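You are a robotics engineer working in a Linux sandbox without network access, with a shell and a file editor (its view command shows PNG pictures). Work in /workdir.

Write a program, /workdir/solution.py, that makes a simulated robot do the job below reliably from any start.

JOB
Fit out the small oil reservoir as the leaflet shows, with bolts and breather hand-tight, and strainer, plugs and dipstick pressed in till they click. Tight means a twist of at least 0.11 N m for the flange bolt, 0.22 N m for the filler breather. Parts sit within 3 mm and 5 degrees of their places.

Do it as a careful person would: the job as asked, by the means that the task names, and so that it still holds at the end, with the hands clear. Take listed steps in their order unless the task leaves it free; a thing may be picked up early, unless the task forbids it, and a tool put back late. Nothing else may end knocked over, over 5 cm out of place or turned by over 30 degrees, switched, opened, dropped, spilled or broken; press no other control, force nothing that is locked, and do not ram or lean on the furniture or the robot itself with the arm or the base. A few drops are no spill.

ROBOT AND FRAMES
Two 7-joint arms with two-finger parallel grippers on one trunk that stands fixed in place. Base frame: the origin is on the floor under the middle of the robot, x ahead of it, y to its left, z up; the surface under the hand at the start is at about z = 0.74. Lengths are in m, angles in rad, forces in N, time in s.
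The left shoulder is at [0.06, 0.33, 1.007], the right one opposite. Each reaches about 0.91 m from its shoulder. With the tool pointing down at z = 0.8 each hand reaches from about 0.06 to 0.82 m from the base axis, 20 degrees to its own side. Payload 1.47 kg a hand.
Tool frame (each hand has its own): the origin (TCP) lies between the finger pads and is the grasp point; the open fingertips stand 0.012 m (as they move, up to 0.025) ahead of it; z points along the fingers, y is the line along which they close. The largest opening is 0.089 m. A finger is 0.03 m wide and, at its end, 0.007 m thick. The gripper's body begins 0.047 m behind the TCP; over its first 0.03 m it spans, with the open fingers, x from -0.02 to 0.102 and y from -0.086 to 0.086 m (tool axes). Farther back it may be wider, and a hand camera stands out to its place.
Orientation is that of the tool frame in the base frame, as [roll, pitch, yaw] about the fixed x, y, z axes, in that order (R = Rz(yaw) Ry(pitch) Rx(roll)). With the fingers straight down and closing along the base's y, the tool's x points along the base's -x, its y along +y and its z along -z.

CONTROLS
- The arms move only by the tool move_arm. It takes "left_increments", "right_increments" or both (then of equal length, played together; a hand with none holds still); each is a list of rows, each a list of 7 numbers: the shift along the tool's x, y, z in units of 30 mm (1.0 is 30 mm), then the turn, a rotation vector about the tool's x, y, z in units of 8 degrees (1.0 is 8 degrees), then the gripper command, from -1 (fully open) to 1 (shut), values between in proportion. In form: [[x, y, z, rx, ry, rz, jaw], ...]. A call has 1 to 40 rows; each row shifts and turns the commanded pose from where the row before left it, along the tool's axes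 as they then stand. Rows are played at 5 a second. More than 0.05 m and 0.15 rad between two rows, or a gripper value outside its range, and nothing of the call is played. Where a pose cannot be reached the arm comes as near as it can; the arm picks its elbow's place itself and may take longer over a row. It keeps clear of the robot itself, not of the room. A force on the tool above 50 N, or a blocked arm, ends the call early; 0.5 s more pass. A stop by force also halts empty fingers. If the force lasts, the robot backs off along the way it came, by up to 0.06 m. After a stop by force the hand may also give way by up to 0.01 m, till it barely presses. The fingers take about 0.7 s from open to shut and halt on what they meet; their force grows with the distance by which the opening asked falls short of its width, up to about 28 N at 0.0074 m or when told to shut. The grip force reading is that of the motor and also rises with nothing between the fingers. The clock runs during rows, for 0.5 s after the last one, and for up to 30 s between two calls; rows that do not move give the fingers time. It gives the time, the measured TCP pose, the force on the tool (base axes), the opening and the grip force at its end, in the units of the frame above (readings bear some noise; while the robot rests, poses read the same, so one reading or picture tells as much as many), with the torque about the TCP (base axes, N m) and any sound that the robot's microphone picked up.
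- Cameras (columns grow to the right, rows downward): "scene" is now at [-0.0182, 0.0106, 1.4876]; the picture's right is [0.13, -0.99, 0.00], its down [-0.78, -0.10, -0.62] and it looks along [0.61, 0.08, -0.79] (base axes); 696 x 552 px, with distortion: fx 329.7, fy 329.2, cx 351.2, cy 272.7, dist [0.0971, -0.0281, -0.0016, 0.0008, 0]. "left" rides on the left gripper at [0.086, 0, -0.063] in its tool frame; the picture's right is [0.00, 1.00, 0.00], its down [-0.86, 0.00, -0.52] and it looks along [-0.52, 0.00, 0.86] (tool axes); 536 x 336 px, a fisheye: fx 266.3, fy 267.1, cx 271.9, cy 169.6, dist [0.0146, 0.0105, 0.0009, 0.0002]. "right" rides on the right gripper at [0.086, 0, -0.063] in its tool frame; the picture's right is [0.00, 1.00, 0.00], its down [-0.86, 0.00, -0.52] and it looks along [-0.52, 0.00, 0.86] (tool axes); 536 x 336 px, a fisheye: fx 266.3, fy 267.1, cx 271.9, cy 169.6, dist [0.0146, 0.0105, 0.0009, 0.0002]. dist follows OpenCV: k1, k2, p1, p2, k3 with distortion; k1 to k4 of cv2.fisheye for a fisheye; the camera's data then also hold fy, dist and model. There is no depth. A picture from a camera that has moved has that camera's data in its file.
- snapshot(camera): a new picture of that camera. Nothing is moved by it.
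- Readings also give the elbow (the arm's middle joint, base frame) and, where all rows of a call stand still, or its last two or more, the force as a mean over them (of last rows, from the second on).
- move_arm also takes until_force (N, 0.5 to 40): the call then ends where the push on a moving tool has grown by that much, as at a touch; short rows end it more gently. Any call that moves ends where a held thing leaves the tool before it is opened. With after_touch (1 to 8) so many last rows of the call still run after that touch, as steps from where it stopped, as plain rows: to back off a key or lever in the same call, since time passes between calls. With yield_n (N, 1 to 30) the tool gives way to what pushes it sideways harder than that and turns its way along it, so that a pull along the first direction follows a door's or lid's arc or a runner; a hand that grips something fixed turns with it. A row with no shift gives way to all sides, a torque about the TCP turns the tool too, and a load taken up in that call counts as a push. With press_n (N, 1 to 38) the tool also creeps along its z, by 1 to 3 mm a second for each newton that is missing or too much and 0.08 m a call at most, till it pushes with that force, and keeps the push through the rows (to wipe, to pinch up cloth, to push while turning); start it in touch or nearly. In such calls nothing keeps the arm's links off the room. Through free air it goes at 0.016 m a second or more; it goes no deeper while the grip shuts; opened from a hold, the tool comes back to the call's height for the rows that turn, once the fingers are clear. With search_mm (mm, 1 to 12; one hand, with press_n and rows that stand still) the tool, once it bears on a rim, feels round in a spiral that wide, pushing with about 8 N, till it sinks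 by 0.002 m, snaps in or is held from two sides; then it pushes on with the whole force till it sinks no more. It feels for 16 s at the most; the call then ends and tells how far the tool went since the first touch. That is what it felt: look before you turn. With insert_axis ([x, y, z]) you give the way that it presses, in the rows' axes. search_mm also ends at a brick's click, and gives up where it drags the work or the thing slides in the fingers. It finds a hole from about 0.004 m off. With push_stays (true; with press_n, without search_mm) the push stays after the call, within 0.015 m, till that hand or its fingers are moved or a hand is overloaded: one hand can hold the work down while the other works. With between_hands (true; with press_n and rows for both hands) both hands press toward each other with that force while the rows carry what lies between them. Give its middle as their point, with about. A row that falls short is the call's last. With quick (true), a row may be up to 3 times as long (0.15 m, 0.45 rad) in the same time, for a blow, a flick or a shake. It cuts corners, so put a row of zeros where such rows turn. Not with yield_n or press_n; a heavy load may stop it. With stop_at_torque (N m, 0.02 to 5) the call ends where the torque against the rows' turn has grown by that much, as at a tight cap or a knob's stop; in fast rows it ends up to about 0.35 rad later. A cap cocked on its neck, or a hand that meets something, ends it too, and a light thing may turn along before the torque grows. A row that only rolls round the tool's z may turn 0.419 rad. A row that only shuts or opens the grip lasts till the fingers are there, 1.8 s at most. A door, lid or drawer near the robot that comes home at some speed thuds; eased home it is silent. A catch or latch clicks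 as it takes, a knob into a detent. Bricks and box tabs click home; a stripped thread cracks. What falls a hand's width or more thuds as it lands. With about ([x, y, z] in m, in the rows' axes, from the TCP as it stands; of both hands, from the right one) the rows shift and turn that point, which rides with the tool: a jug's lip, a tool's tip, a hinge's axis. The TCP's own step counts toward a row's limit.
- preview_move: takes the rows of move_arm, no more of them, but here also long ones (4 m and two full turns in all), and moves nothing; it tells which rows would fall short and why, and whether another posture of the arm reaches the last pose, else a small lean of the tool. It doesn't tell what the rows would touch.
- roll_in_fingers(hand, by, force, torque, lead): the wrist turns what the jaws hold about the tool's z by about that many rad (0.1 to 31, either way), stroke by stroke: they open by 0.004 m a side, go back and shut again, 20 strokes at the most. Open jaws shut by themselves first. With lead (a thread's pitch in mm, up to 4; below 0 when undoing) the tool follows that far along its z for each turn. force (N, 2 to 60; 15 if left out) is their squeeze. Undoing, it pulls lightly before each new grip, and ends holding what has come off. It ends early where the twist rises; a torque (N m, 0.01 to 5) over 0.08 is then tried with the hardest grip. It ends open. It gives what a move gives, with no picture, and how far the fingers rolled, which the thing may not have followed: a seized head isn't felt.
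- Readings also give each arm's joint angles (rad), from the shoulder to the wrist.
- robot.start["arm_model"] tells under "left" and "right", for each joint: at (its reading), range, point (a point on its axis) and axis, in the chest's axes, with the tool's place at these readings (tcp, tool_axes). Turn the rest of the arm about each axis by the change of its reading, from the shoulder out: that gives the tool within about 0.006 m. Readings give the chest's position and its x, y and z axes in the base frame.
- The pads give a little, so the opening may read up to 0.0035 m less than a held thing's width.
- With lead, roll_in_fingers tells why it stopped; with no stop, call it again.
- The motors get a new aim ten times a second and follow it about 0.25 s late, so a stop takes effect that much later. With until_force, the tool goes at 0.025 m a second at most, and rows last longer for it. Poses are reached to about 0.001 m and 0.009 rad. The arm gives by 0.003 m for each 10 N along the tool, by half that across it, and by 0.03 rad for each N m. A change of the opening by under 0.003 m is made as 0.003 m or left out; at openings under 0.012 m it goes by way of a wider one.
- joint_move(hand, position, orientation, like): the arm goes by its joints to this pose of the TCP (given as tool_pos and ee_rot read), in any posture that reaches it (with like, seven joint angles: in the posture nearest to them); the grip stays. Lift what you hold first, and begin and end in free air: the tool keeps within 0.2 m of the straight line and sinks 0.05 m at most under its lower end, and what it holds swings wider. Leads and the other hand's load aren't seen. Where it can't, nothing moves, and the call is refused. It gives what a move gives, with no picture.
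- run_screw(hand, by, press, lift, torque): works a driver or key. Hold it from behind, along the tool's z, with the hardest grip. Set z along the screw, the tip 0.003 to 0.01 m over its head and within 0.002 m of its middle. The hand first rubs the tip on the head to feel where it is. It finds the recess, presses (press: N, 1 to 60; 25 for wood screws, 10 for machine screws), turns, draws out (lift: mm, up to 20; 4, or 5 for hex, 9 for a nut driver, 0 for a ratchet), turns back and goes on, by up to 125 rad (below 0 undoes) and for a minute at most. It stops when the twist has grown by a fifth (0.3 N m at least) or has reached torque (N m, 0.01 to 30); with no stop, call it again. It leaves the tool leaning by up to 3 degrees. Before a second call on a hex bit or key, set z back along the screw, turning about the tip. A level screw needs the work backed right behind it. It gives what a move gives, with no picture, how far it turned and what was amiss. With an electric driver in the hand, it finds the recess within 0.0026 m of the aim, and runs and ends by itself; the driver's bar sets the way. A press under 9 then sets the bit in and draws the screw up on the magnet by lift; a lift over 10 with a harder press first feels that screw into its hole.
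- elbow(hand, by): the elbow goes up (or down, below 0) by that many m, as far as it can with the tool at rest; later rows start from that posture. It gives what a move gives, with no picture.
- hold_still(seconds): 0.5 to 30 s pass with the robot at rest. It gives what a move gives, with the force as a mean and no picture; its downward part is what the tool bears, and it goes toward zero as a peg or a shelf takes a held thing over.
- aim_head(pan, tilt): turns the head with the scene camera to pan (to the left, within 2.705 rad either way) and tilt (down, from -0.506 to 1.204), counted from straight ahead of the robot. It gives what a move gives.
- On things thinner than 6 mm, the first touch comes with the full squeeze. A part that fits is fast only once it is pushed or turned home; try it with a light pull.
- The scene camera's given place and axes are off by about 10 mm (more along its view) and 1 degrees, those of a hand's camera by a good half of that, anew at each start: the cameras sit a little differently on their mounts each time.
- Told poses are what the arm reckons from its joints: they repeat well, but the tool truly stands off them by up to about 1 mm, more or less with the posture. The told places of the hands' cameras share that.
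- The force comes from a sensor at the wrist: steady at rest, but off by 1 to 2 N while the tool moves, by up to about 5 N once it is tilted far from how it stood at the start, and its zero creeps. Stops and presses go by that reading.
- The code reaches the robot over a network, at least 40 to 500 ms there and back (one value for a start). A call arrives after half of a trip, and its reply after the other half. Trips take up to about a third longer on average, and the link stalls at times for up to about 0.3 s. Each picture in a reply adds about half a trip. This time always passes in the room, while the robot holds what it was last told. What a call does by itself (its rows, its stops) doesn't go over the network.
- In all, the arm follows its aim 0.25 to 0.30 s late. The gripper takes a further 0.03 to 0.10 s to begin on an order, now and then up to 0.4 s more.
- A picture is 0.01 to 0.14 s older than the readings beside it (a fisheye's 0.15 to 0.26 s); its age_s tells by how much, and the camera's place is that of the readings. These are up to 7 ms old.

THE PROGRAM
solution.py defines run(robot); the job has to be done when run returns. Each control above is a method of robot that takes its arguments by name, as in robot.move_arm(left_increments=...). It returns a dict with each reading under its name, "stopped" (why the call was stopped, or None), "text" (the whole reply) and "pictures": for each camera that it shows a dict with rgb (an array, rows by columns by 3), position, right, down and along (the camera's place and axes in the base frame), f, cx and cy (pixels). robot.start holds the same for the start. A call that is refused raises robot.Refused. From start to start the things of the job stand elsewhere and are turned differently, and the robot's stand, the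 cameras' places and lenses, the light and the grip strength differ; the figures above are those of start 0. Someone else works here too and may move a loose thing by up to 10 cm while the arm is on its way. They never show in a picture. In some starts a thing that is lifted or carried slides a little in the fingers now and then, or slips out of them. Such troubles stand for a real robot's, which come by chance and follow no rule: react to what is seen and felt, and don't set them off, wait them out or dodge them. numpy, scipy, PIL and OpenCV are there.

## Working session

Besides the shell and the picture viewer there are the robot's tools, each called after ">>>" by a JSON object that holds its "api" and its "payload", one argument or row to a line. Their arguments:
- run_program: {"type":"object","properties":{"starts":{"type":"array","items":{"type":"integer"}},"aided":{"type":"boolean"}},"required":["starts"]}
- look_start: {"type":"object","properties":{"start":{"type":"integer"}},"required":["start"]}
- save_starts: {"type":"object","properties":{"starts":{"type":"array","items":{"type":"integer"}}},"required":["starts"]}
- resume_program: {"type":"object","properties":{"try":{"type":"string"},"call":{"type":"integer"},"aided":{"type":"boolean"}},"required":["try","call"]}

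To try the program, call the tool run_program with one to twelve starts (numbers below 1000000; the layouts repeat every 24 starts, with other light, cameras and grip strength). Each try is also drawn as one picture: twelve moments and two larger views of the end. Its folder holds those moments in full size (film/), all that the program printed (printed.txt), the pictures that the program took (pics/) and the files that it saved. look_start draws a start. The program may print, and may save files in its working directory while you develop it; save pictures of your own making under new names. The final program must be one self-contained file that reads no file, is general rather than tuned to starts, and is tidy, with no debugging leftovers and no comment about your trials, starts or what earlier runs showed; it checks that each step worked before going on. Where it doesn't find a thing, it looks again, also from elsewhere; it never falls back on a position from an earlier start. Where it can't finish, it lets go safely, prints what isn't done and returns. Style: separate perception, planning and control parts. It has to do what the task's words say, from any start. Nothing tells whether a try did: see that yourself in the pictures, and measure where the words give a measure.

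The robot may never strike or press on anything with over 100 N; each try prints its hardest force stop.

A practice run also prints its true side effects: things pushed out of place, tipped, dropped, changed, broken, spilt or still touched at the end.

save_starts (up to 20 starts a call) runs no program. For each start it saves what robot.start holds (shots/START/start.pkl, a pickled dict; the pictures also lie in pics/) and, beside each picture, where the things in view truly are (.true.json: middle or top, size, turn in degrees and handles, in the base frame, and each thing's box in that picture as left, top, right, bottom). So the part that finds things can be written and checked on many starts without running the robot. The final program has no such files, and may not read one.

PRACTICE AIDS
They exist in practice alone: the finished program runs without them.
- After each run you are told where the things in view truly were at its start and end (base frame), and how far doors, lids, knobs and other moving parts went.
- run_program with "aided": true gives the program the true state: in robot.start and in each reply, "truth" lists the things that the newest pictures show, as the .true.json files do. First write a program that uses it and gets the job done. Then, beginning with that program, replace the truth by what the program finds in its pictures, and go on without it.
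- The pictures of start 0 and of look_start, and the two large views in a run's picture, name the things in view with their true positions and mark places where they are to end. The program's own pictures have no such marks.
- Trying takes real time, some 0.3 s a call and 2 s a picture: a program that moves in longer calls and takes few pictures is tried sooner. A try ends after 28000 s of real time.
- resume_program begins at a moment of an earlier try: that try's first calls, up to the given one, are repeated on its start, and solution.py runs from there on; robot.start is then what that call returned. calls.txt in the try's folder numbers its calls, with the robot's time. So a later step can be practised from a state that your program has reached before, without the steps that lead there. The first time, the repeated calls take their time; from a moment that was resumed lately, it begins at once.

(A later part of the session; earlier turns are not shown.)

View /workdir/runs/029_start311/film.png

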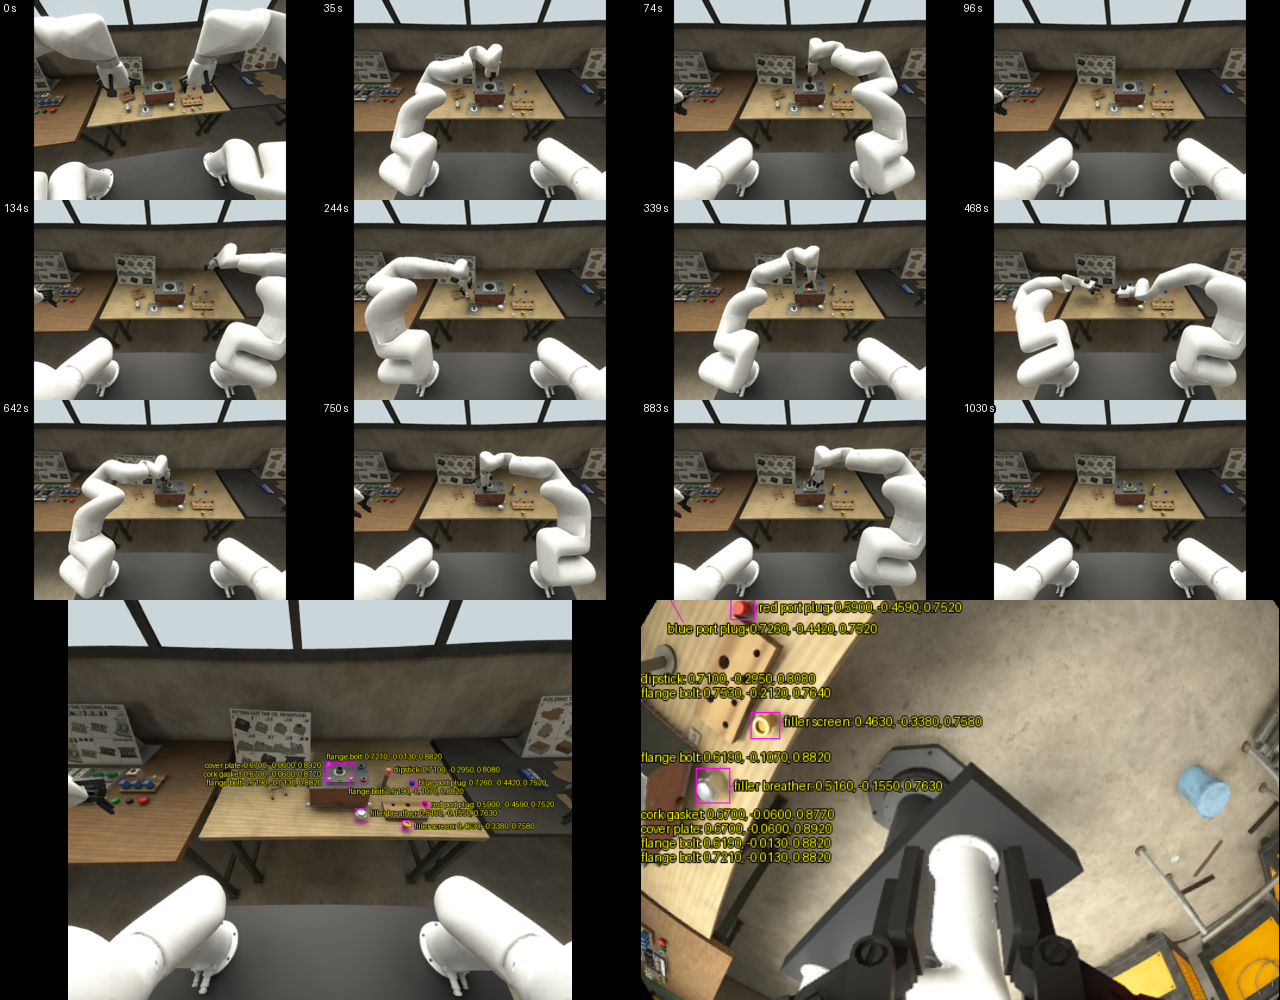

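```bash
cd /workdir && ls src dev && wc -l src/* && cat src/h_job.py
```

```text
dev:
base.py
build.sh
e1.py
e2.py
e3.py
e4.py
e5.py
e6.py
e7.py
ed.py
j_body.py
j_collect.py
j_hand.py
j_settle.py
lib.py
lint.py
m1.py
m2.py
m3.py
m4.py
m5.py
m6.py
m7.py
met.py
mk43.py
mk47.py
mk50.py
mont.py
rec.py
show.py
slides.py
slips.py
sum43.py
t1.py
t10.py
t11.py
t12.py
t13.py
t14.py
t15.py
t16.py
t17.py
t18.py
t19.py
t2.py
t20.py
t21.py
t22.py
t23.py
t24.py
t25.py
t26.py
t27.py
t28.py
t29.py
t3.py
t30.py
t31.py
t32.py
t33.py
t34.py
t4.py
t40.py
t41.py
t42.py
t43.py
t44.py
t45.py
t45b.py
t46.py
t47.py
t48.py
t49.py
t5.py
t50.py
t51.py
t6.py
t7.py
t8.py
t9.py
tr.sh

src:
a_geometry.py
b_shapes.py
c_perception.py
d_finding.py
e_planning.py
f_grasping.py
g_control.py
h_job.py
   260 src/a_geometry.py
   228 src/b_shapes.py
   250 src/c_perception.py
   328 src/d_finding.py
   236 src/e_planning.py
   442 src/f_grasping.py
   183 src/g_control.py
   445 src/h_job.py
  2372 total


# ======================================================================================
# The job
# ======================================================================================

BENCH = 0.74
# Spots to look at, from the reservoir's middle, to see all of the bench.
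SURVEY = np.array([(-0.17, 0.1), (-0.12, 0.4), (0.08, 0.35), (0.17, 0.1),
                   (-0.17, -0.1), (-0.12, -0.4), (0.15, -0.38), (0.18, -0.15)])


class Fitter:
    """Does the leaflet's steps: looks, plans one trip of a part, makes it, checks it, and so on."""

    def __init__(self, robot):
        self.link = Link(robot)
        self.hands = [Hand(self.link, name) for name in ("left", "right")]
        self.arms = [hand.arm for hand in self.hands]
        self.scene = None
        self.searches = 0

    # ---- Hands

    def hand_of(self, arm):
        return self.hands[self.arms.index(arm)]

    def park(self, hand):
        if not hand.parked:
            hand.travel(hand.home, terrain_of(self.scene, wary=True))
            with suppress(Trouble):
                hand.unwind(hand.home)

    def use(self, arm):
        """The hand of this arm, with its elbow up and the other hand out of its way."""
        for hand in self.hands:
            if hand.arm is not arm or abs(hand.read("joint angles")[2]) > 1.2:
                self.park(hand)
        return self.hand_of(arm)

    def nearest_hand(self, point):
        return self.use(min(self.hands, key=lambda hand: hand.arm.distance(point) + 0.12 * hand.parked).arm)

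    def release(self, hand):
        """Open the jaws a little and lift them off. Returns what they held."""
        thing = hand.thing and hand.let_go()
        hand.open(hand.gap + 0.011)
        hand.glide(raised(hand.pose, 0.05) if abs(hand.pose[4]) < 1 else backed(hand.pose, 0.05), step=0.02)
        return thing

    def recover(self):
        """Put down whatever is held and bring both hands to their parking places."""
        for hand in sorted(self.hands, key=lambda hand: bool(hand.thing)):
            for put_down in (self.set_down, self.set_down, self.lower):
                if hand.thing:
                    with suppress(Trouble):
                        put_down(hand)
            if not hand.parked:
                try:
                    self.release(hand)
                    self.park(hand)
                except Trouble:
                    with suppress(Trouble):
                        hand.follow([raised(hand.pose, 0.1)], step=0.02)
                        hand.unwind(hand.home)

    # ---- Looking

    def look_at(self, hand, point, count, distance, slant, terrain, sightlines, earlier=()):
        """Views of this point from different sides, also from those of the `earlier` views."""
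        views = []
        for _ in range(count):
            pose = plan_view(hand.arm, terrain, hand.pose, point, distance, slant,
                             [view.camera.at for view in (*earlier, *views)], sightlines)
            if pose is not None:
                hand.travel(pose, terrain)
                views.append(hand.look())
        return views

    def get_bearings(self):
        for hand in self.hands:
            hand.unwind(hand.home)
        for pan, tilt in ((0, 0.85), (0.25, 0.75), (-0.25, 0.95)):
            self.link.call("aim_head", pan=pan, tilt=tilt)
            rough, match = find_tank(View(self.link.call("snapshot", camera="scene")["pictures"]["scene"]), BENCH)
            if match > 0.5:
                break
        else:
            raise Trouble("the reservoir is not in sight")
        self.scene = Scene(rough)
        for hand in self.hands:
            self.calibrate(self.use(hand.arm), rough)
        self.search(self.scene.things)

    def calibrate(self, hand, rough):
        """Find how the hand's camera sits, and where the reservoir is for this hand, by sight and by touch."""
        terrain, views, eyes, hand.tank = terrain_of(self.scene, wary=True), [], [], rough
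        while len(views) < 4:
            pose = plan_view(hand.arm, terrain, hand.pose, hand.tank.at, 0.19, 25 * DEG, eyes[-3:])
            if pose is None or len(eyes) > 9:
                raise Trouble(f"the {hand.name} camera does not show the reservoir clearly")
            hand.travel(pose, terrain)
            view = hand.look()
            eyes.append(view.camera.at)
            view.tank, share = tank_in_view(view, hand.tank, 0.01 if views else 0.04)
            if share > 0.55:
                views.append(view)
                hand.mount, hand.tank = calibrate(views, rough, 2 * MM)
        self.scene.tank = hand.tank
        tap = plan_tap(hand.arm, terrain_of(self.scene, wary=True), hand.tank.out(grid([-0.03, 0.03], [-0.05, 0.05], [0])))
        over = tap and self.tap(hand, tap.pose, 0.012, terrain)
        if over is not None:
            hand.mount, hand.tank = calibrate(views, hand.tank.moved(UP * over), 0.4 * MM)
        for view in views:
            view.mount(hand.mount)
        self.scene.tank, hand.bench_tint = hand.tank, bench_tint(views, hand.tank)

    def tap(self, hand, pose, margin, terrain):
        """How far over this pose the shut fingertips meet something; None if they meet nothing."""
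        hand.shut()
        hand.travel(raised(pose, margin), terrain)
        hand.settle(raised(pose, margin))
        over = hand.pose[2] - pose[2] if hand.touch(raised(pose, -0.008)) else None
        hand.glide(raised(hand.pose, 0.04))
        return over

    def search(self, wanted):
        """Look for lost things round their last places, then for the wanted ones all over the bench."""
        scene = self.scene
        for thing in scene.lost():
            if thing.frame is not None and not thing.known:
                scene.find(self.survey(np.r_[thing.frame.at[:2], scene.z + 0.01], 3, 20 * DEG))
        for last_chance in (False, False, True):
            if all(thing.known for thing in wanted):
                break
            if last_chance:
                scene.mistakes.clear()
            shift = level(2.4 * self.searches) * 0.05 * bool(self.searches)
            slant, self.searches = (8 + 12 * (self.searches % 3)) * DEG, self.searches + 1
            spots = scene.tank.out(np.c_[SURVEY, np.full(len(SURVEY), 0.01 - BENCH_BELOW_FLANGE)] + shift)
            scene.find([view for spot, on_right in zip(spots, SURVEY[:, 1] < 0)
                        for view in self.survey(spot, 1, slant, self.arms[int(on_right != last_chance)])])

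    def survey(self, point, count, slant, arm=None):
        hand = self.use(arm) if arm else self.nearest_hand(point)
        hand.open(OPENING)
        return self.look_at(hand, point, count, 0.31, slant, terrain_of(self.scene, wary=True),
                            Terrain(self.scene.tank, [(TANK, self.scene.tank)]))

    def inspect(self, hand, thing):
        """Measure a loose part from close by, and make sure that its neighbours are where they were."""
        scene, kind = self.scene, thing.kind
        hand.open(OPENING)
        views = self.look_at(hand, thing.frame.out(kind.anchor), 2, 0.2 if kind.radius > 0.05 else 0.16,
                             (35, 22, 45)[(thing.setbacks - 1) % 3] * DEG, terrain_of(scene), terrain_of(scene, thing))
        moved = scene.notice_changes(views, thing)
        if not views or not scene.measure(thing, views):
            raise Trouble(f"the {kind.name} is not where it was")
        if moved:
            self.search([])
        return views

    def find_on_seat(self, thing, seat):
        """Look whether the part sits on this seat; from two more sides before denying it."""
        scene, views = self.scene, []
        point = scene.tank.out(seat.home + seat.kind.anchor)
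        hand = self.nearest_hand(point)
        hand.open(OPENING)
        for count in (1, 2):
            views += self.look_at(hand, point, count, 0.2 if seat.kind.radius > 0.05 else 0.16, 40 * DEG,
                                  terrain_of(scene, wary=not thing.known), terrain_of(scene, thing), views)
            if views and scene.find_on_seat(thing, seat, views, hand.tank):
                return True
        return False

    # ---- Bringing a part

    def pick(self, hand, thing, move, views):
        scene, kind, grasp = self.scene, thing.kind, move.grasp
        over, gap = raised(move.pose, 0.05), grasp.grip.width + move.slack
        thing.failed += (move.pose[3],)
        roomy = terrain_of(scene, thing).room(clouds_at(over[None], hand_cloud(89)), Terrain.EASY)[0] > 0
        hand.open(OPENING if roomy else gap)
        hand.travel(over, terrain_of(scene))
        view = hand.look()
        thing.frame = refine(kind, [view, *views], thing.frame, scene.solids(thing))
        if scene.notice_changes([view]):
            raise Trouble(f"something has moved round the {kind.name}")
        pose = np.r_[move.pose[:3] + thing.frame.at - tool_frame(move.pose).out(grasp.held.at), move.pose[3:]]
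        hand.open(gap)
        if hand.touch(pose, force=4) and hand.miss(pose) > 2.5 * MM:
            raise Trouble(f"the fingers met something on their way to the {kind.name}")
        hand.settle(pose)
        held = hand.tool.inverse() @ thing.frame
        if not hand.grip(grasp.grip):
            if hand.gap < 3 * MM:
                scene.distrust(thing)
            raise Trouble(f"the fingers did not shut on the {kind.name} as they should")
        hand.grasp = replace(grasp, held=Frame(held.at - [0, held.out(grasp.grip.middle)[1], 0], grasp.held.axes))
        hand.thing, thing.known = thing, False

    def check_grasp(self, hand):
        """Correct the grasp by what the hand's camera shows, and return that view."""
        view, grasp = hand.look(), hand.grasp
        held, share = fit_in_hand(grasp.kind, view, grasp.held, self.scene.solids())
        note('in hand', grasp.kind.name, (held.at - grasp.held.at) * 1e3, rotvec_of(held.axes @ grasp.held.axes.T) / DEG, share, truth=(grasp.kind, view.tool @ held))
        if share < 0.2:
            raise Trouble(f"the {grasp.kind.name} has shifted in the fingers")
        hand.grasp = replace(grasp, held=held)
        return view

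    def hand_over(self, giver, taker, handover):
        terrain, taken = terrain_of(self.scene), handover.grasp
        giver.travel(backed(handover.giving, APPROACH), terrain)
        taker.open(taken.grip.width + 0.02)
        taker.travel(backed(handover.taking, APPROACH), terrain)
        giver.glide(handover.giving)
        part = giver.tool @ giver.grasp.held
        taker.glide(backed(taking_pose(part, taken, handover.taking[3]), 0.04))
        views = [taker.look(), giver.look()]
        seen, share = fit_offered(taken.kind, views, part, [screen for view in views for screen in view.fingers])
        note('offered', (seen.at - part.at) * 1e3, share, truth=(taken.kind, seen))
        if share < 0.2:
            raise Trouble(f"the {taken.kind.name} has shifted in the fingers")
        pose = taking_pose(seen, taken, handover.taking[3])
        if taker.touch(pose, force=4):
            raise Trouble("the fingers met something at the handover")
        taker.settle(pose)
        held = taker.tool.inverse() @ seen
        if not taker.grip(taken.grip):
            raise Trouble("the second hand did not get hold of the part")
        taker.thing, taker.grasp = giver.let_go(), replace(taken, held=Frame(held.at * [1, 0, 1], taken.held.axes))
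        giver.open(giver.gap + 0.02)
        taker.glide(backed(pose, APPROACH))
        giver.glide(backed(handover.giving, APPROACH))
        self.park(giver)

    def put(self, hand, move, seat):
        """Bring the held part onto its seat, press it in if it is to click, and let go."""
        scene, tank, heading = self.scene, hand.tank, move.pose[3]
        hand.travel(raised(move.pose, seat.clear + 0.012), terrain_of(scene))
        for attempt in range(4):
            view, grasp = self.check_grasp(hand), hand.grasp
            tank = scene.sight_seat([view], tank, seat, [(seat.kind.shape, view.tool @ grasp.held)])
            note('seat', (tank.out(seat.home) - hand.tank.out(seat.home)) * 1e3, tank.yaw, hand.tank.yaw)
            if seat.keyed:
                heading += wrap(tank.yaw - grasp.spin - heading, np.pi)
            pose = grasp.poses(tank.out(seat.home), heading)[0]
            if self.insert(hand, seat, pose, feel=attempt > 0):
                break
            hand.glide(raised(hand.pose, max(seat.clear + 0.012 - self.height(hand, seat), 0.005)), step=0.01)
        else:
            raise Trouble(f"the {seat.kind.name} does not go in")
        note('put', (hand.pose - pose)[:3] * 1e3)
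        thing = hand.let_go()
        scene.record(thing, Frame(tank.out(seat.home), about_z(heading + grasp.spin)))
        thing.seat, thing.turned, thing.done = seat, 0, seat.clicks
        self.release(hand)

    def insert(self, hand, seat, pose, feel):
        """Lower the held part toward the pose that holds it home, feeling for the hole if told to.

        Tells whether it went in: with a click, or so that it holds against a light pull, if it is to.
        """
        hand.settle(raised(pose, seat.clear + 0.004))
        self.link.clicked = False
        hand.touch(raised(pose, seat.bears - 0.004))
        note('touch', (hand.pose - pose)[:3] * 1e3)
        entered = self.has_entered(hand, seat)
        if feel and not entered:
            hand.feel_in()
            note('felt', (hand.pose - pose)[:3] * 1e3)
            entered = self.has_entered(hand, seat)
        if not entered or not seat.clicks:
            return entered
        hand.press_home()
        return self.link.clicked or hand.touch(raised(hand.pose, 0.006))

    @staticmethod
    def height(hand, seat):
        """Of the held part over its home."""
        return (hand.tool.out(hand.grasp.held.at) - hand.tank.out(seat.home))[2]

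    def has_entered(self, hand, seat):
        """Whether the held part is down in its seat. If the hand stands too high, the part may have slid in it."""
        if self.height(hand, seat) > seat.bears + 3 * MM:
            self.check_grasp(hand)
        return self.height(hand, seat) <= seat.bears + 3 * MM

    def set_down(self, hand, move=None):
        """Leave the held part on the bench: as planned, or else on any free spot."""
        terrain = terrain_of(self.scene)
        pose = move.pose if move else plan_set_down(hand.arm, self.scene, terrain, hand.grasp, hand.tool.at)
        if pose is None:
            raise Trouble(f"there is no room to put the {hand.thing.kind.name} down")
        hand.travel(raised(pose, 0.02), terrain)
        hand.touch(raised(pose, -0.01))
        self.release(hand).known = True

    def lower(self, hand):
        """Leave the held part on whatever is straight beneath it."""
        hand.touch(shifted(hand.pose, UP * (self.scene.z - hand.pose[2])))
        self.release(hand)

    def look_for(self, seats):
        """Look for the lost parts of these seats: first on a seat over which one was lost, then on the bench."""
        scene = self.scene
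        for seat in seats:
            for thing in scene.lost(seat.kind):
                over_it = thing.frame and np.hypot(*(scene.tank.into(thing.frame.at) - seat.home)[:2]) < 0.03
                if over_it and self.find_on_seat(thing, seat) and not seat.clicks:
                    thing.seat = seat
        if lost := scene.lost(*(seat.kind for seat in seats)):
            self.search(lost)

    def advance(self, seats):
        """Make one trip of a part toward one of these seats."""
        scene = self.scene
        choices = pairings(self.arms, scene, seats)
        if not choices:
            raise Trouble(f"no {seats[0].kind.name} is in sight")
        thing, seat, arm = choices[0]
        thing.setbacks += 1
        views = self.inspect(self.use(arm), thing)
        plan = plan_trip(self.arms, scene, thing, seat)
        if plan is None:
            scene.distrust(thing)
            raise Trouble(f"no way to take the {thing.kind.name} was found")
        note('plan', thing.kind.name, plan.pick.arm.name, plan.pick.pose[4] / DEG, plan.pick.cost, bool(plan.handover), plan.seat is seat, plan.put.cost if plan.put else 'shift', truth=(thing.kind, thing.frame))
        hand = self.use(plan.pick.arm)
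        self.pick(hand, thing, plan.pick, views)
        hand.glide(raised(hand.pose, 0.1 if thing.kind is DIPSTICK else 0.04), step=0.015)
        if plan.handover:
            giver, hand = hand, self.hand_of(plan.put.arm)
            self.hand_over(giver, hand, plan.handover)
        if plan.seat is seat:
            self.put(hand, plan.put, seat)
        else:
            self.set_down(hand, plan.put)
        thing.setbacks, thing.failed = 0, ()

    # ---- Making a part fast

    def finish(self, thing):
        """Make sure that a part is on its seat, and screw it in if that is to be done."""
        if not thing.turned and not self.find_on_seat(thing, thing.seat):
            thing.seat = None
            raise Trouble(f"the {thing.kind.name} does not sit on its seat")
        if thing.seat.tight:
            self.screw(thing)
        thing.done = True

    def screw(self, thing):
        scene, seat = self.scene, thing.seat
        terrain = terrain_of(scene, thing)
        ways = [way for hand in self.hands if (way := plan_strokes(hand.arm, terrain, hand.tank, seat))]
        if not ways:
            raise Trouble(f"neither hand can turn the {thing.kind.name}")
        way = min(ways, key=lambda way: way.cost + 0.3 * self.hand_of(way.arm).parked)
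        hand, grasp = self.use(way.arm), way.grasp
        home = hand.tank.out(seat.home)
        note('strokes', way.arm.name, grasp.lean / DEG, grasp.held.at * 1e3, way.highest - way.lowest)

        def stroke_start():
            heading = way.highest - (way.highest - thing.frame.yaw) % (60 * DEG)
            return raised(grasp.poses(home, heading)[0], max(seat.height(thing.turned), 0))

        hand.open(grasp.grip.width + 0.011)
        hand.travel(raised(stroke_start(), 0.03), terrain_of(scene))
        home = scene.sight_seat([hand.look()], hand.tank, seat).out(seat.home)
        if hand.touch(stroke_start(), force=4):
            raise Trouble(f"the fingers met something on their way to the {thing.kind.name}")
        while seat.height(thing.turned) > -2 * seat.lead:
            hand.settle(stroke_start())
            if self.stroke(hand, thing, grasp.grip, home, stroke_start()[3] - way.lowest):
                if seat.height(thing.turned) > 2 * MM:
                    raise Trouble(f"the {thing.kind.name} binds before it is down")
                self.release(hand)
                return
            hand.open(grasp.grip.width + 0.011)
            hand.swivel(home, (stroke_start()[3] - hand.pose[3] + 0.5) % (2 * np.pi) - 0.5, pace=0.28, quick=True)
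        thing.seat = None
        raise Trouble(f"the {thing.kind.name} does not come tight")

    def stroke(self, hand, thing, grip, home, angle):
        """Grip the part and screw it in by this angle at most. Tells whether it came tight."""
        seat, slack = thing.seat, hand.twist(home)
        if not hand.grip(grip):
            raise Trouble(f"the fingers did not shut on the {thing.kind.name} as they should")
        end, twists = thing.turned + angle, []
        while thing.turned < end - 0.05 or twists:
            before = hand.pose[3]
            if twists:
                hand.swivel(home, -0.02)
                twists.append(hand.twist(home) - slack)
            elif hand.swivel(home, -min(end - thing.turned, 4.5), seat.lead,
                             0.14 if seat.height(thing.turned) > seat.lead else 0.07, stop_at_torque=seat.tight)["stopped"]:
                twists = [0]
            thing.turned += wrap(before - hand.pose[3] - 2.3) + 2.3
            thing.frame = Frame(thing.frame.at, about_z(hand.pose[3]))
            note('stroke', thing.turned, twists[-1:] or 0, hand.gap * 1e3, hand.read('wrist_force'))
            if twists and max(twists) > (1.5 if len(twists) < 20 else 1.15) * seat.tight:
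                return True
            if len(twists) > 25 or len(twists) > 10 and max(twists) < 0.4 * seat.tight:
                twists = []
        return False

    # ---- The steps

    def unfinished(self, seats):
        return [seat for seat in seats if not any(thing.seat is seat and thing.done for thing in self.scene.things)]

    def waiting(self):
        return [thing for thing in self.scene.things if thing.seat and not thing.done]

    def do_step(self, seats):
        for _ in range(6 + 6 * len(seats)):
            try:
                if not self.waiting():
                    self.look_for(self.unfinished(seats))
                if not self.waiting():
                    self.advance(self.unfinished(seats))
                for thing in self.waiting():
                    self.finish(thing)
            except Trouble as trouble:
                print(f"Trying again: {trouble}.")
                self.recover()
            if not self.unfinished(seats):
                return
        raise Trouble("too many tries have failed")


def run(robot):
    fitter = Fitter(robot)
    try:
        fitter.get_bearings()
        for seats in LEAFLET_STEPS:
            fitter.do_step(seats)
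    except Trouble as trouble:
        print(f"Giving up: {trouble}.")
    if fitter.scene:
        fitter.recover()
    seats = [seat for step in LEAFLET_STEPS for seat in step]
    undone = fitter.unfinished(seats) if fitter.scene else seats
    print("Not fitted: " + ", ".join(seat.kind.name for seat in undone) + "." if undone else "All parts are fitted.")
```

```bash
cd /workdir && cat src/d_finding.py
```

```text
def bench_tint(views, tank):
    """The colour of the bench round the reservoir, as this camera shows it."""
    points = tank.out(grid(span(-0.22, 0.22, 0.01), span(-0.45, 0.45, 0.01), [-BENCH_BELOW_FLANGE]))
    colours = []
    for view in views:
        pixels, shown = view.shows(points, [(TANK, tank)])
        colours.append(view.sample(view.rgb, pixels[None])[0, shown])
    colours = np.vstack(colours)
    red, green, blue = np.log(colours[colours.max(1) <= max(CLIPPED, np.percentile(colours.max(1), 5))] + 8.0).T
    return np.median([red - blue, red + blue - 2 * green], 1)


def resting(kind, tilts, step):
    """The frames in which the thing can rest with these tilts, its anchor over the origin."""
    def angles(period):
        return span(0, period, step)[:-1] if period else [0]

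    frames = []
    for tilt in tilts:
        for azimuth, spin in grid(angles(2 * np.pi if np.sin(tilt) > 0.01 else 0), angles(kind.period)):
            axes = about_z(azimuth) @ turn([0, tilt, 0]) @ about_z(spin)
            height = -(kind.shape.corners @ axes[2]).min() + (0 if tilt else kind.lift)
            frames.append(Frame(np.r_[-(axes @ kind.anchor)[:2], height], axes))
    return frames


class BenchMap:
    """Views laid together on level planes, to find things on the bench by their colours."""
    CELL, COARSE = 2 * MM, 4

    def __init__(self, views, outline):
        self.views, self.low = views, outline.min(0)[:2]
        self.size = self.COARSE * np.ceil(np.ptp(outline, axis=0)[:2] / self.CELL / self.COARSE).astype(int)
        self.coarse = [low + self.CELL * (np.arange(0, size, self.COARSE) + (self.COARSE - 1) / 2)
                       for low, size in zip(self.low, self.size)]
        rim = sample_lines(outline, np.roll(outline, -1, 0), 0.01)[0]
        self.beyond = [cv2.fillPoly(np.ones(view.size[::-1], np.uint8), [np.int32(view.project(rim).clip(-4000, 4000))], 0)
                       for view in views]

    def place(self, cells):
        return self.low + self.CELL * np.asarray(cells)

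    def fuse(self, images, z, screens):
        """The weighted mean of one image for each view on this plane, and where it is known."""
        points = grid(*self.coarse, [z]).reshape(*(self.size // self.COARSE), 3)
        total = weight = 0
        for view, image, beyond in zip(self.views, images, self.beyond):
            covered = np.max([beyond, *(view.silhouette(*screen) for screen in [*view.fingers, *screens])], 0)
            pixels, rays = view.project(points), view.camera.at - points
            trust = view.in_picture(pixels) * (0.3 * rays[..., 2].clip(0) / (rays ** 2).sum(2)) ** 3
            u, v, trust = cv2.split(cv2.resize(np.dstack([pixels, trust]).astype(np.float32), self.size[::-1]))
            trust = trust * (cv2.remap(cv2.dilate(covered, np.ones((4, 4))), u, v, cv2.INTER_NEAREST, borderValue=1) == 0)
            total, weight = total + trust * cv2.remap(image, u, v, cv2.INTER_LINEAR), weight + trust
        return total / (weight + 1e-9), (weight > 0.06).astype(np.float32)

    def stencil(self, kind, frame):
        """The thing's painted part from above, and a band round it."""
        reach = int(np.linalg.norm(frame.out(kind.paint)[:, :2], axis=1).max() / self.CELL) + 8
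        inside = np.zeros((2 * reach + 1,) * 2, np.float32)
        for solid in kind.shape.solids[kind.painted]:
            cells = np.round(frame.out(solid.corners)[:, 1::-1] / self.CELL + reach).astype(np.int32)
            cv2.fillConvexPoly(inside, cv2.convexHull(cells), 1)
        apart = ndimage.distance_transform_edt(inside == 0)
        return inside, np.float32((apart > 1.5) & (apart < 6))

    def spot(self, kind, z, screens, count):
        """The likeliest frames of the thing on a top at this height."""
        images = [view.likeness(kind.tint) for view in self.views]
        frames, scores, planes = resting(kind, kind.tilts, np.clip(9 * MM / kind.radius, 5 * DEG, 60 * DEG)), [], {}
        for frame in frames:
            height = round((frame.out(kind.anchor)[2] + frame.out(kind.paint)[:, 2].max()) / 2 / 0.004) * 0.004
            if height not in planes:
                like, known = self.fuse(images, z + height, screens)
                planes[height] = like * known, known
            inside, band = self.stencil(kind, frame)
            means = [cv2.filter2D(planes[height][0], -1, part, borderType=cv2.BORDER_CONSTANT)
                     / np.maximum(cv2.filter2D(planes[height][1], -1, part, borderType=cv2.BORDER_CONSTANT), least * part.sum())
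                     for part, least in ((inside, 0.75), (band, 0.3))]
            scores.append(means[0] - means[1])
        best, which = np.max(scores, 0), np.argmax(scores, 0)
        found = []
        while len(found) < count and best.max() > 0.2:
            cell = np.unravel_index(best.argmax(), best.shape)
            found.append(frames[which[cell]].moved(np.r_[self.place(cell), z]))
            cv2.circle(best, (int(cell[1]), int(cell[0])), int(1.5 * min(kind.radius, 0.06) / self.CELL), 0, -1)
        return found


@dataclass
class Sighting:
    """A thing's place, with how well its colour and its edges bear that out (0 to 1)."""
    frame: Frame
    colour: float
    edges: float

    @property
    def score(self):
        return (self.colour + 2 * self.edges) / 3

    @property
    def gone(self):
        return self.edges < 0.2 and self.colour < 0.6


def sighting(kind, views, frame, screens):
    colours = []
    for view in views:
        pixels, shown = view.shows(frame.out(kind.swatches), screens)
        colours += [*view.sample(view.likeness(kind.tint), pixels[None])[0, shown]]
    return Sighting(frame, sum(colours) / max(len(colours), 10), share_seen(views, kind.shape, frame, screens))


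def best_views(kind, views, frame, screens, count):
    """The views that show the thing largest."""
    sizes = np.array([view.shows(frame.out(kind.swatches), screens)[1].mean() / np.linalg.norm(view.camera.at - frame.at)
                      for view in views])
    return [views[i] for i in np.argsort(-sizes)[:count] if sizes[i] > 0.3 * sizes.max()]


def refine(kind, views, frame, screens):
    """Fit a resting thing closely. One that stands on an end is kept plumb."""
    lean = 0.06 if np.sin(frame.tilt) > 0.01 else 0
    return fit(views, kind.shape, frame, np.diag([2 * MM, 2 * MM, 1 * MM, lean, lean, 0.06]), screens)


def merit(views, shape, frame, screens):
    return search(views, shape, [frame], np.zeros((1, 3)), screens)[0]


def rough_fits(kind, views, frames, reach, lifts, screens):
    """The thing's best placements from these starting frames, shifted sideways by up to `reach` and up by `lifts`:
    the very best, and the best of each other way in which its axis may point."""
    pixel = min(view.pixel_at(frames[0].at) for view in views)
    shifts = grid(*[span(-reach, reach, max(1.6 * pixel, reach / 10))] * 2, lifts)
    tries = sorted((search(views, kind.shape, [frame], shifts, screens) for frame in frames), key=lambda found: -found[0])
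    rivals = []
    for _, frame in tries:
        if all(frame.axis @ rival.axis < np.cos(35 * DEG) for rival in rivals):
            rivals.append(frame)
    return {*rivals[:6], *(frame for _, frame in tries[:3])}


def best_fit(kind, views, frames, screens):
    return max((refine(kind, views, frame, screens) for frame in frames),
               key=lambda frame: merit(views, kind.shape, frame, screens))


def recognise(kind, views, rough, z, screens, lifts=(0,), tilts=None):
    """Find out how a thing rests on a top at height z, or `lifts` over it, near its rough place."""
    if len(kind.tilts) > 1:
        spot = np.r_[rough.out(kind.anchor)[:2], z]
        frames = [frame.moved(spot) for frame in resting(kind, tilts or kind.tilts, 20 * DEG)]
        coarse = [view.shrunk(np.clip(ROUGH_RADIUS * view.pixel_at(spot) / kind.shape.radius, 0.33, 1)) for view in views]
        frames = rough_fits(kind, coarse, frames, max(8 * MM, 0.45 * kind.shape.radius), lifts, screens)
        frames = [refine(kind, coarse, frame, screens) for frame in frames]
        return sighting(kind, views, best_fit(kind, views, frames, screens), screens)
    wide = [kind.radius / 4, kind.radius / 8] if kind.radius > 0.1 else [max(kind.radius / 5, 8 * MM)]
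    for reach in (*wide, 8 * MM):
        yaws = np.add.outer(span(-reach, reach, max(2 * MM, reach / 10)) / kind.radius,
                            np.arange(0, kind.period - 0.1, np.pi / 2))
        middle = np.r_[rough.out(kind.anchor)[:2], z + kind.lift + kind.half_height + kind.anchor[2]]
        frames = [Frame(middle, about_z(rough.yaw + yaw)) @ Frame(-kind.anchor) for yaw in yaws.ravel()]
        rough = best_fit(kind, views, rough_fits(kind, views, frames or [rough], reach, lifts, screens), screens)
    return sighting(kind, views, rough, screens)


def fit_in_hand(kind, view, held, screens):
    """Where the held thing is in the tool's axes, allowing for a slide and a spin, and the share of its edges seen."""
    across, still, wide = view.tool.axes[:, 1], np.zeros(3), kind.radius > 0.05
    along = np.cross(across, UP)
    shifts = grid(span(-2 * MM, 10 * MM, 0.5 * MM), span(-3 * MM, 3 * MM, 1 * MM) if wide else [0]) @ np.array([-UP, along])
    frames = [view.tool @ held @ Frame(still, about_z(spin)) for spin in (span(-20, 20, 1) * DEG if wide else [0])]
    frame = search([view], kind.shape, frames, shifts, screens)[1]
    freedoms = np.array([[*along * 0.7 * MM, *still], [*across * 0.5 * MM, *still], [*UP * 3 * MM, *still],
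                         [*still, *across * 0.01], [*still, *frame.axis * 0.06]])
    frame = fit([view], kind.shape, frame, freedoms, screens)
    return view.tool.inverse() @ frame, share_seen([view], kind.shape, frame, screens)


def fit_offered(kind, views, frame, screens):
    """Where a part that one hand offers to the other is, as both cameras show it, and the share of its edges seen."""
    shifts = grid(*[span(-3 * MM, 3 * MM, 0.75 * MM)] * 2, span(-8 * MM, 3 * MM, 0.75 * MM))
    frame = search(views, kind.shape, [frame], shifts, screens)[1]
    frame = fit(views, kind.shape, frame, np.diag([1 * MM] * 3 + [0.03] * 3), screens)
    return frame, share_seen(views, kind.shape, frame, screens)


@dataclass(eq=False)
class Thing:
    kind: Kind
    frame: Frame = None     # where it was last known to be
    known: bool = False     # whether it is still taken to be there
    seat: Seat = None       # on which it has been put
    done: bool = False      # whether it has been made fast there and checked
    turned: float = 0       # how far it has been screwed in
    setbacks: int = 0       # how often a trip with it has failed
    failed: tuple = ()      # the headings with which the fingers did not get hold of it
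    doubts: int = 0         # how often a passing look has missed it


class Scene:
    """What is known of the bench and of the things on it."""
    SEEN = 0.40     # the score from which a sighting counts
    # The order of looking: large things first. Kinds that look alike vie for the same spots.
    TIERS = [(LEAFLET,), (GASKET,), (COVER,), (HOLDER,), (STAND,), (DIPSTICK,), (STRAINER, BREATHER),
             (SCREEN, BLUE_PLUG, RED_PLUG), (BOLT,)]

    def __init__(self, tank):
        self.tank = tank
        self.things = [Thing(kind) for tier in self.TIERS for kind in tier
                       for _ in range(len(BOLT_HOLES) if kind is BOLT else 1)]
        self.rest = []          # the shape and frame of the gasket's rest
        self.mistakes = []      # kinds and places at which a close look found nothing

    @property
    def z(self):
        return self.tank.at[2] - BENCH_BELOW_FLANGE

    @property
    def outline(self):
        return self.tank.out(BENCH_TOP)

    def all(self, kind):
        return [thing for thing in self.things if thing.kind is kind]

    def solids(self, *leaving_out):
        """The shape and frame of everything whose place is known."""
        return [(TANK, self.tank), *self.rest,
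                *((thing.kind.shape, thing.frame) for thing in self.things if thing.known and thing not in leaving_out)]

    def lost(self, *kinds):
        return [thing for thing in self.things if not thing.known and (not kinds or thing.kind in kinds)]

    def find(self, views):
        """Look for the lost things in these views."""
        chart = BenchMap(views, self.outline)
        for tier in self.TIERS:
            seen = [(kind, found) for kind in tier if self.lost(kind) for found in self.candidates(kind, chart)]
            for kind, found in sorted(seen, key=lambda pair: -self.credit(*pair)):
                taken = any(other.known and np.linalg.norm(other.frame.at - found.frame.at) < 1.5 * kind.radius
                            for other in self.things if other.kind in tier)
                if self.lost(kind) and not taken and self.credit(kind, found) > self.SEEN:
                    self.record(self.lost(kind)[0], found.frame)

    def candidates(self, kind, chart):
        screens = self.solids()
        spots = chart.spot(kind, self.z, screens, len(self.lost(kind)) + 2)
        if kind is DIPSTICK:
            spots += [stand.frame for stand in self.all(STAND) if stand.known]
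        seen = [recognise(kind, views, spot, self.z, screens) for spot in spots
                if (views := best_views(kind, chart.views, spot, screens, 3))]
        return [found for found in seen if TANK.contains(self.tank.into(found.frame.out(kind.shape.corners))).mean() < 0.15]

    def credit(self, kind, found):
        """A sighting's score, less something for each time that a close look there found nothing."""
        return found.score - 0.1 * sum(kind is other and np.linalg.norm(at - found.frame.at) < 0.01
                                       for other, at in self.mistakes)

    def record(self, thing, frame):
        if thing.frame and np.linalg.norm(frame.at - thing.frame.at) > 0.015:
            thing.failed = ()
        thing.frame, thing.known = frame, True
        if thing.kind is GASKET and not self.rest:
            self.rest = [(REST.shape, Frame(np.r_[frame.at[:2], self.z + REST.half_height], frame.axes))]

    def distrust(self, thing):
        thing.known = False
        self.mistakes.append((thing.kind, thing.frame.at))

    def measure(self, thing, views):
        """Find the thing exactly in close views of it. Tells whether it is there."""
        kind, screens = thing.kind, self.solids(thing)
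        below = thing.frame.out(kind.shape.corners)[:, 2].min()
        top = below if below > self.z + 0.04 else self.z
        lifts = span(-kind.lift, 0 if kind.lift else 24 * MM, 3 * MM)
        found = recognise(kind, views, thing.frame, top, screens, lifts)
        if kind.low_grips and (found.score < 0.52 or found.frame.tilt > 10 * DEG):
            propped = recognise(kind, views, thing.frame, top, screens, lifts[:3], tuple(span(20, 160, 20) * DEG))
            found = max(found, propped, key=lambda one: one.score - 0.02 * (one is propped))
        note('measured', kind.name, found.colour, found.edges)
        thing.frame = found.frame
        if found.score < self.SEEN:
            self.distrust(thing)
        return thing.known

    def sight_seat(self, views, tank, seat, hiding=()):
        """The reservoir's frame, corrected by what these views show round the seat."""
        cover = self.all(COVER)[0]
        if seat.on_cover:
            shape, local, screens = COVER.shape, Frame(cover.seat.home), self.solids(cover)
        else:
            shape, local, screens = TANK, Frame(np.zeros(3)), self.solids()[1:]
        frame = fit(views, shape, tank @ local, np.diag([1.5 * MM, 1.5 * MM, 0, 0, 0, 0.008]), [*screens, *hiding])
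        return frame @ local.inverse()

    def find_on_seat(self, thing, seat, views, tank):
        """Tells whether these views show the part sitting on this seat, and if so, takes note of how."""
        kind, screens = thing.kind, self.solids(thing)
        spins = span(0, kind.period, 10 * DEG)[:-1] if kind.period and not seat.keyed else [0]
        frames = [tank @ Frame(seat.home, about_z(spin)) for spin in spins]
        shifts = grid(*[span(-1 * MM, 1 * MM, 1 * MM)] * 2, span(-1 * MM, seat.bears + 2 * MM, 1 * MM))
        frame = search(views, kind.shape, frames, shifts, screens)[1]
        frame = fit(views, kind.shape, frame, np.diag([0.5 * MM, 0.5 * MM, 1 * MM, 0, 0, 0.03]), screens)
        found, off = sighting(kind, views, frame, screens), tank.into(frame.at) - seat.home
        note('on seat', kind.name, found.colour, found.edges, off * 1e3, truth=(kind, frame))
        if found.edges < 0.3 or found.colour < 0.3 or np.hypot(*off[:2]) > 3 * MM or off[2] > seat.bears + 3 * MM:
            return False
        self.record(thing, Frame(tank.out(seat.home), frame.axes))
        return True

    def notice_changes(self, views, *leaving_out):
        """Forget the places of loose things that these views show to be gone. Tells whether there were any."""
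        gone = []
        for thing in self.things:
            if not thing.known or thing.seat or thing in leaving_out or thing.kind is LEAFLET or thing.doubts > 1:
                continue
            screens, points = self.solids(thing), thing.frame.out(thing.kind.swatches)
            showing = [view for view in views if view.shows(points, screens)[1].mean() > 0.6
                       and np.linalg.norm(view.camera.at - thing.frame.at) < 0.3]
            if showing:
                frame = refine(thing.kind, showing, thing.frame, screens)
                if sighting(thing.kind, showing, frame, screens).gone:
                    gone.append(thing)
        for thing in gone:
            thing.known, thing.doubts = False, thing.doubts + 1
        return bool(gone)
```

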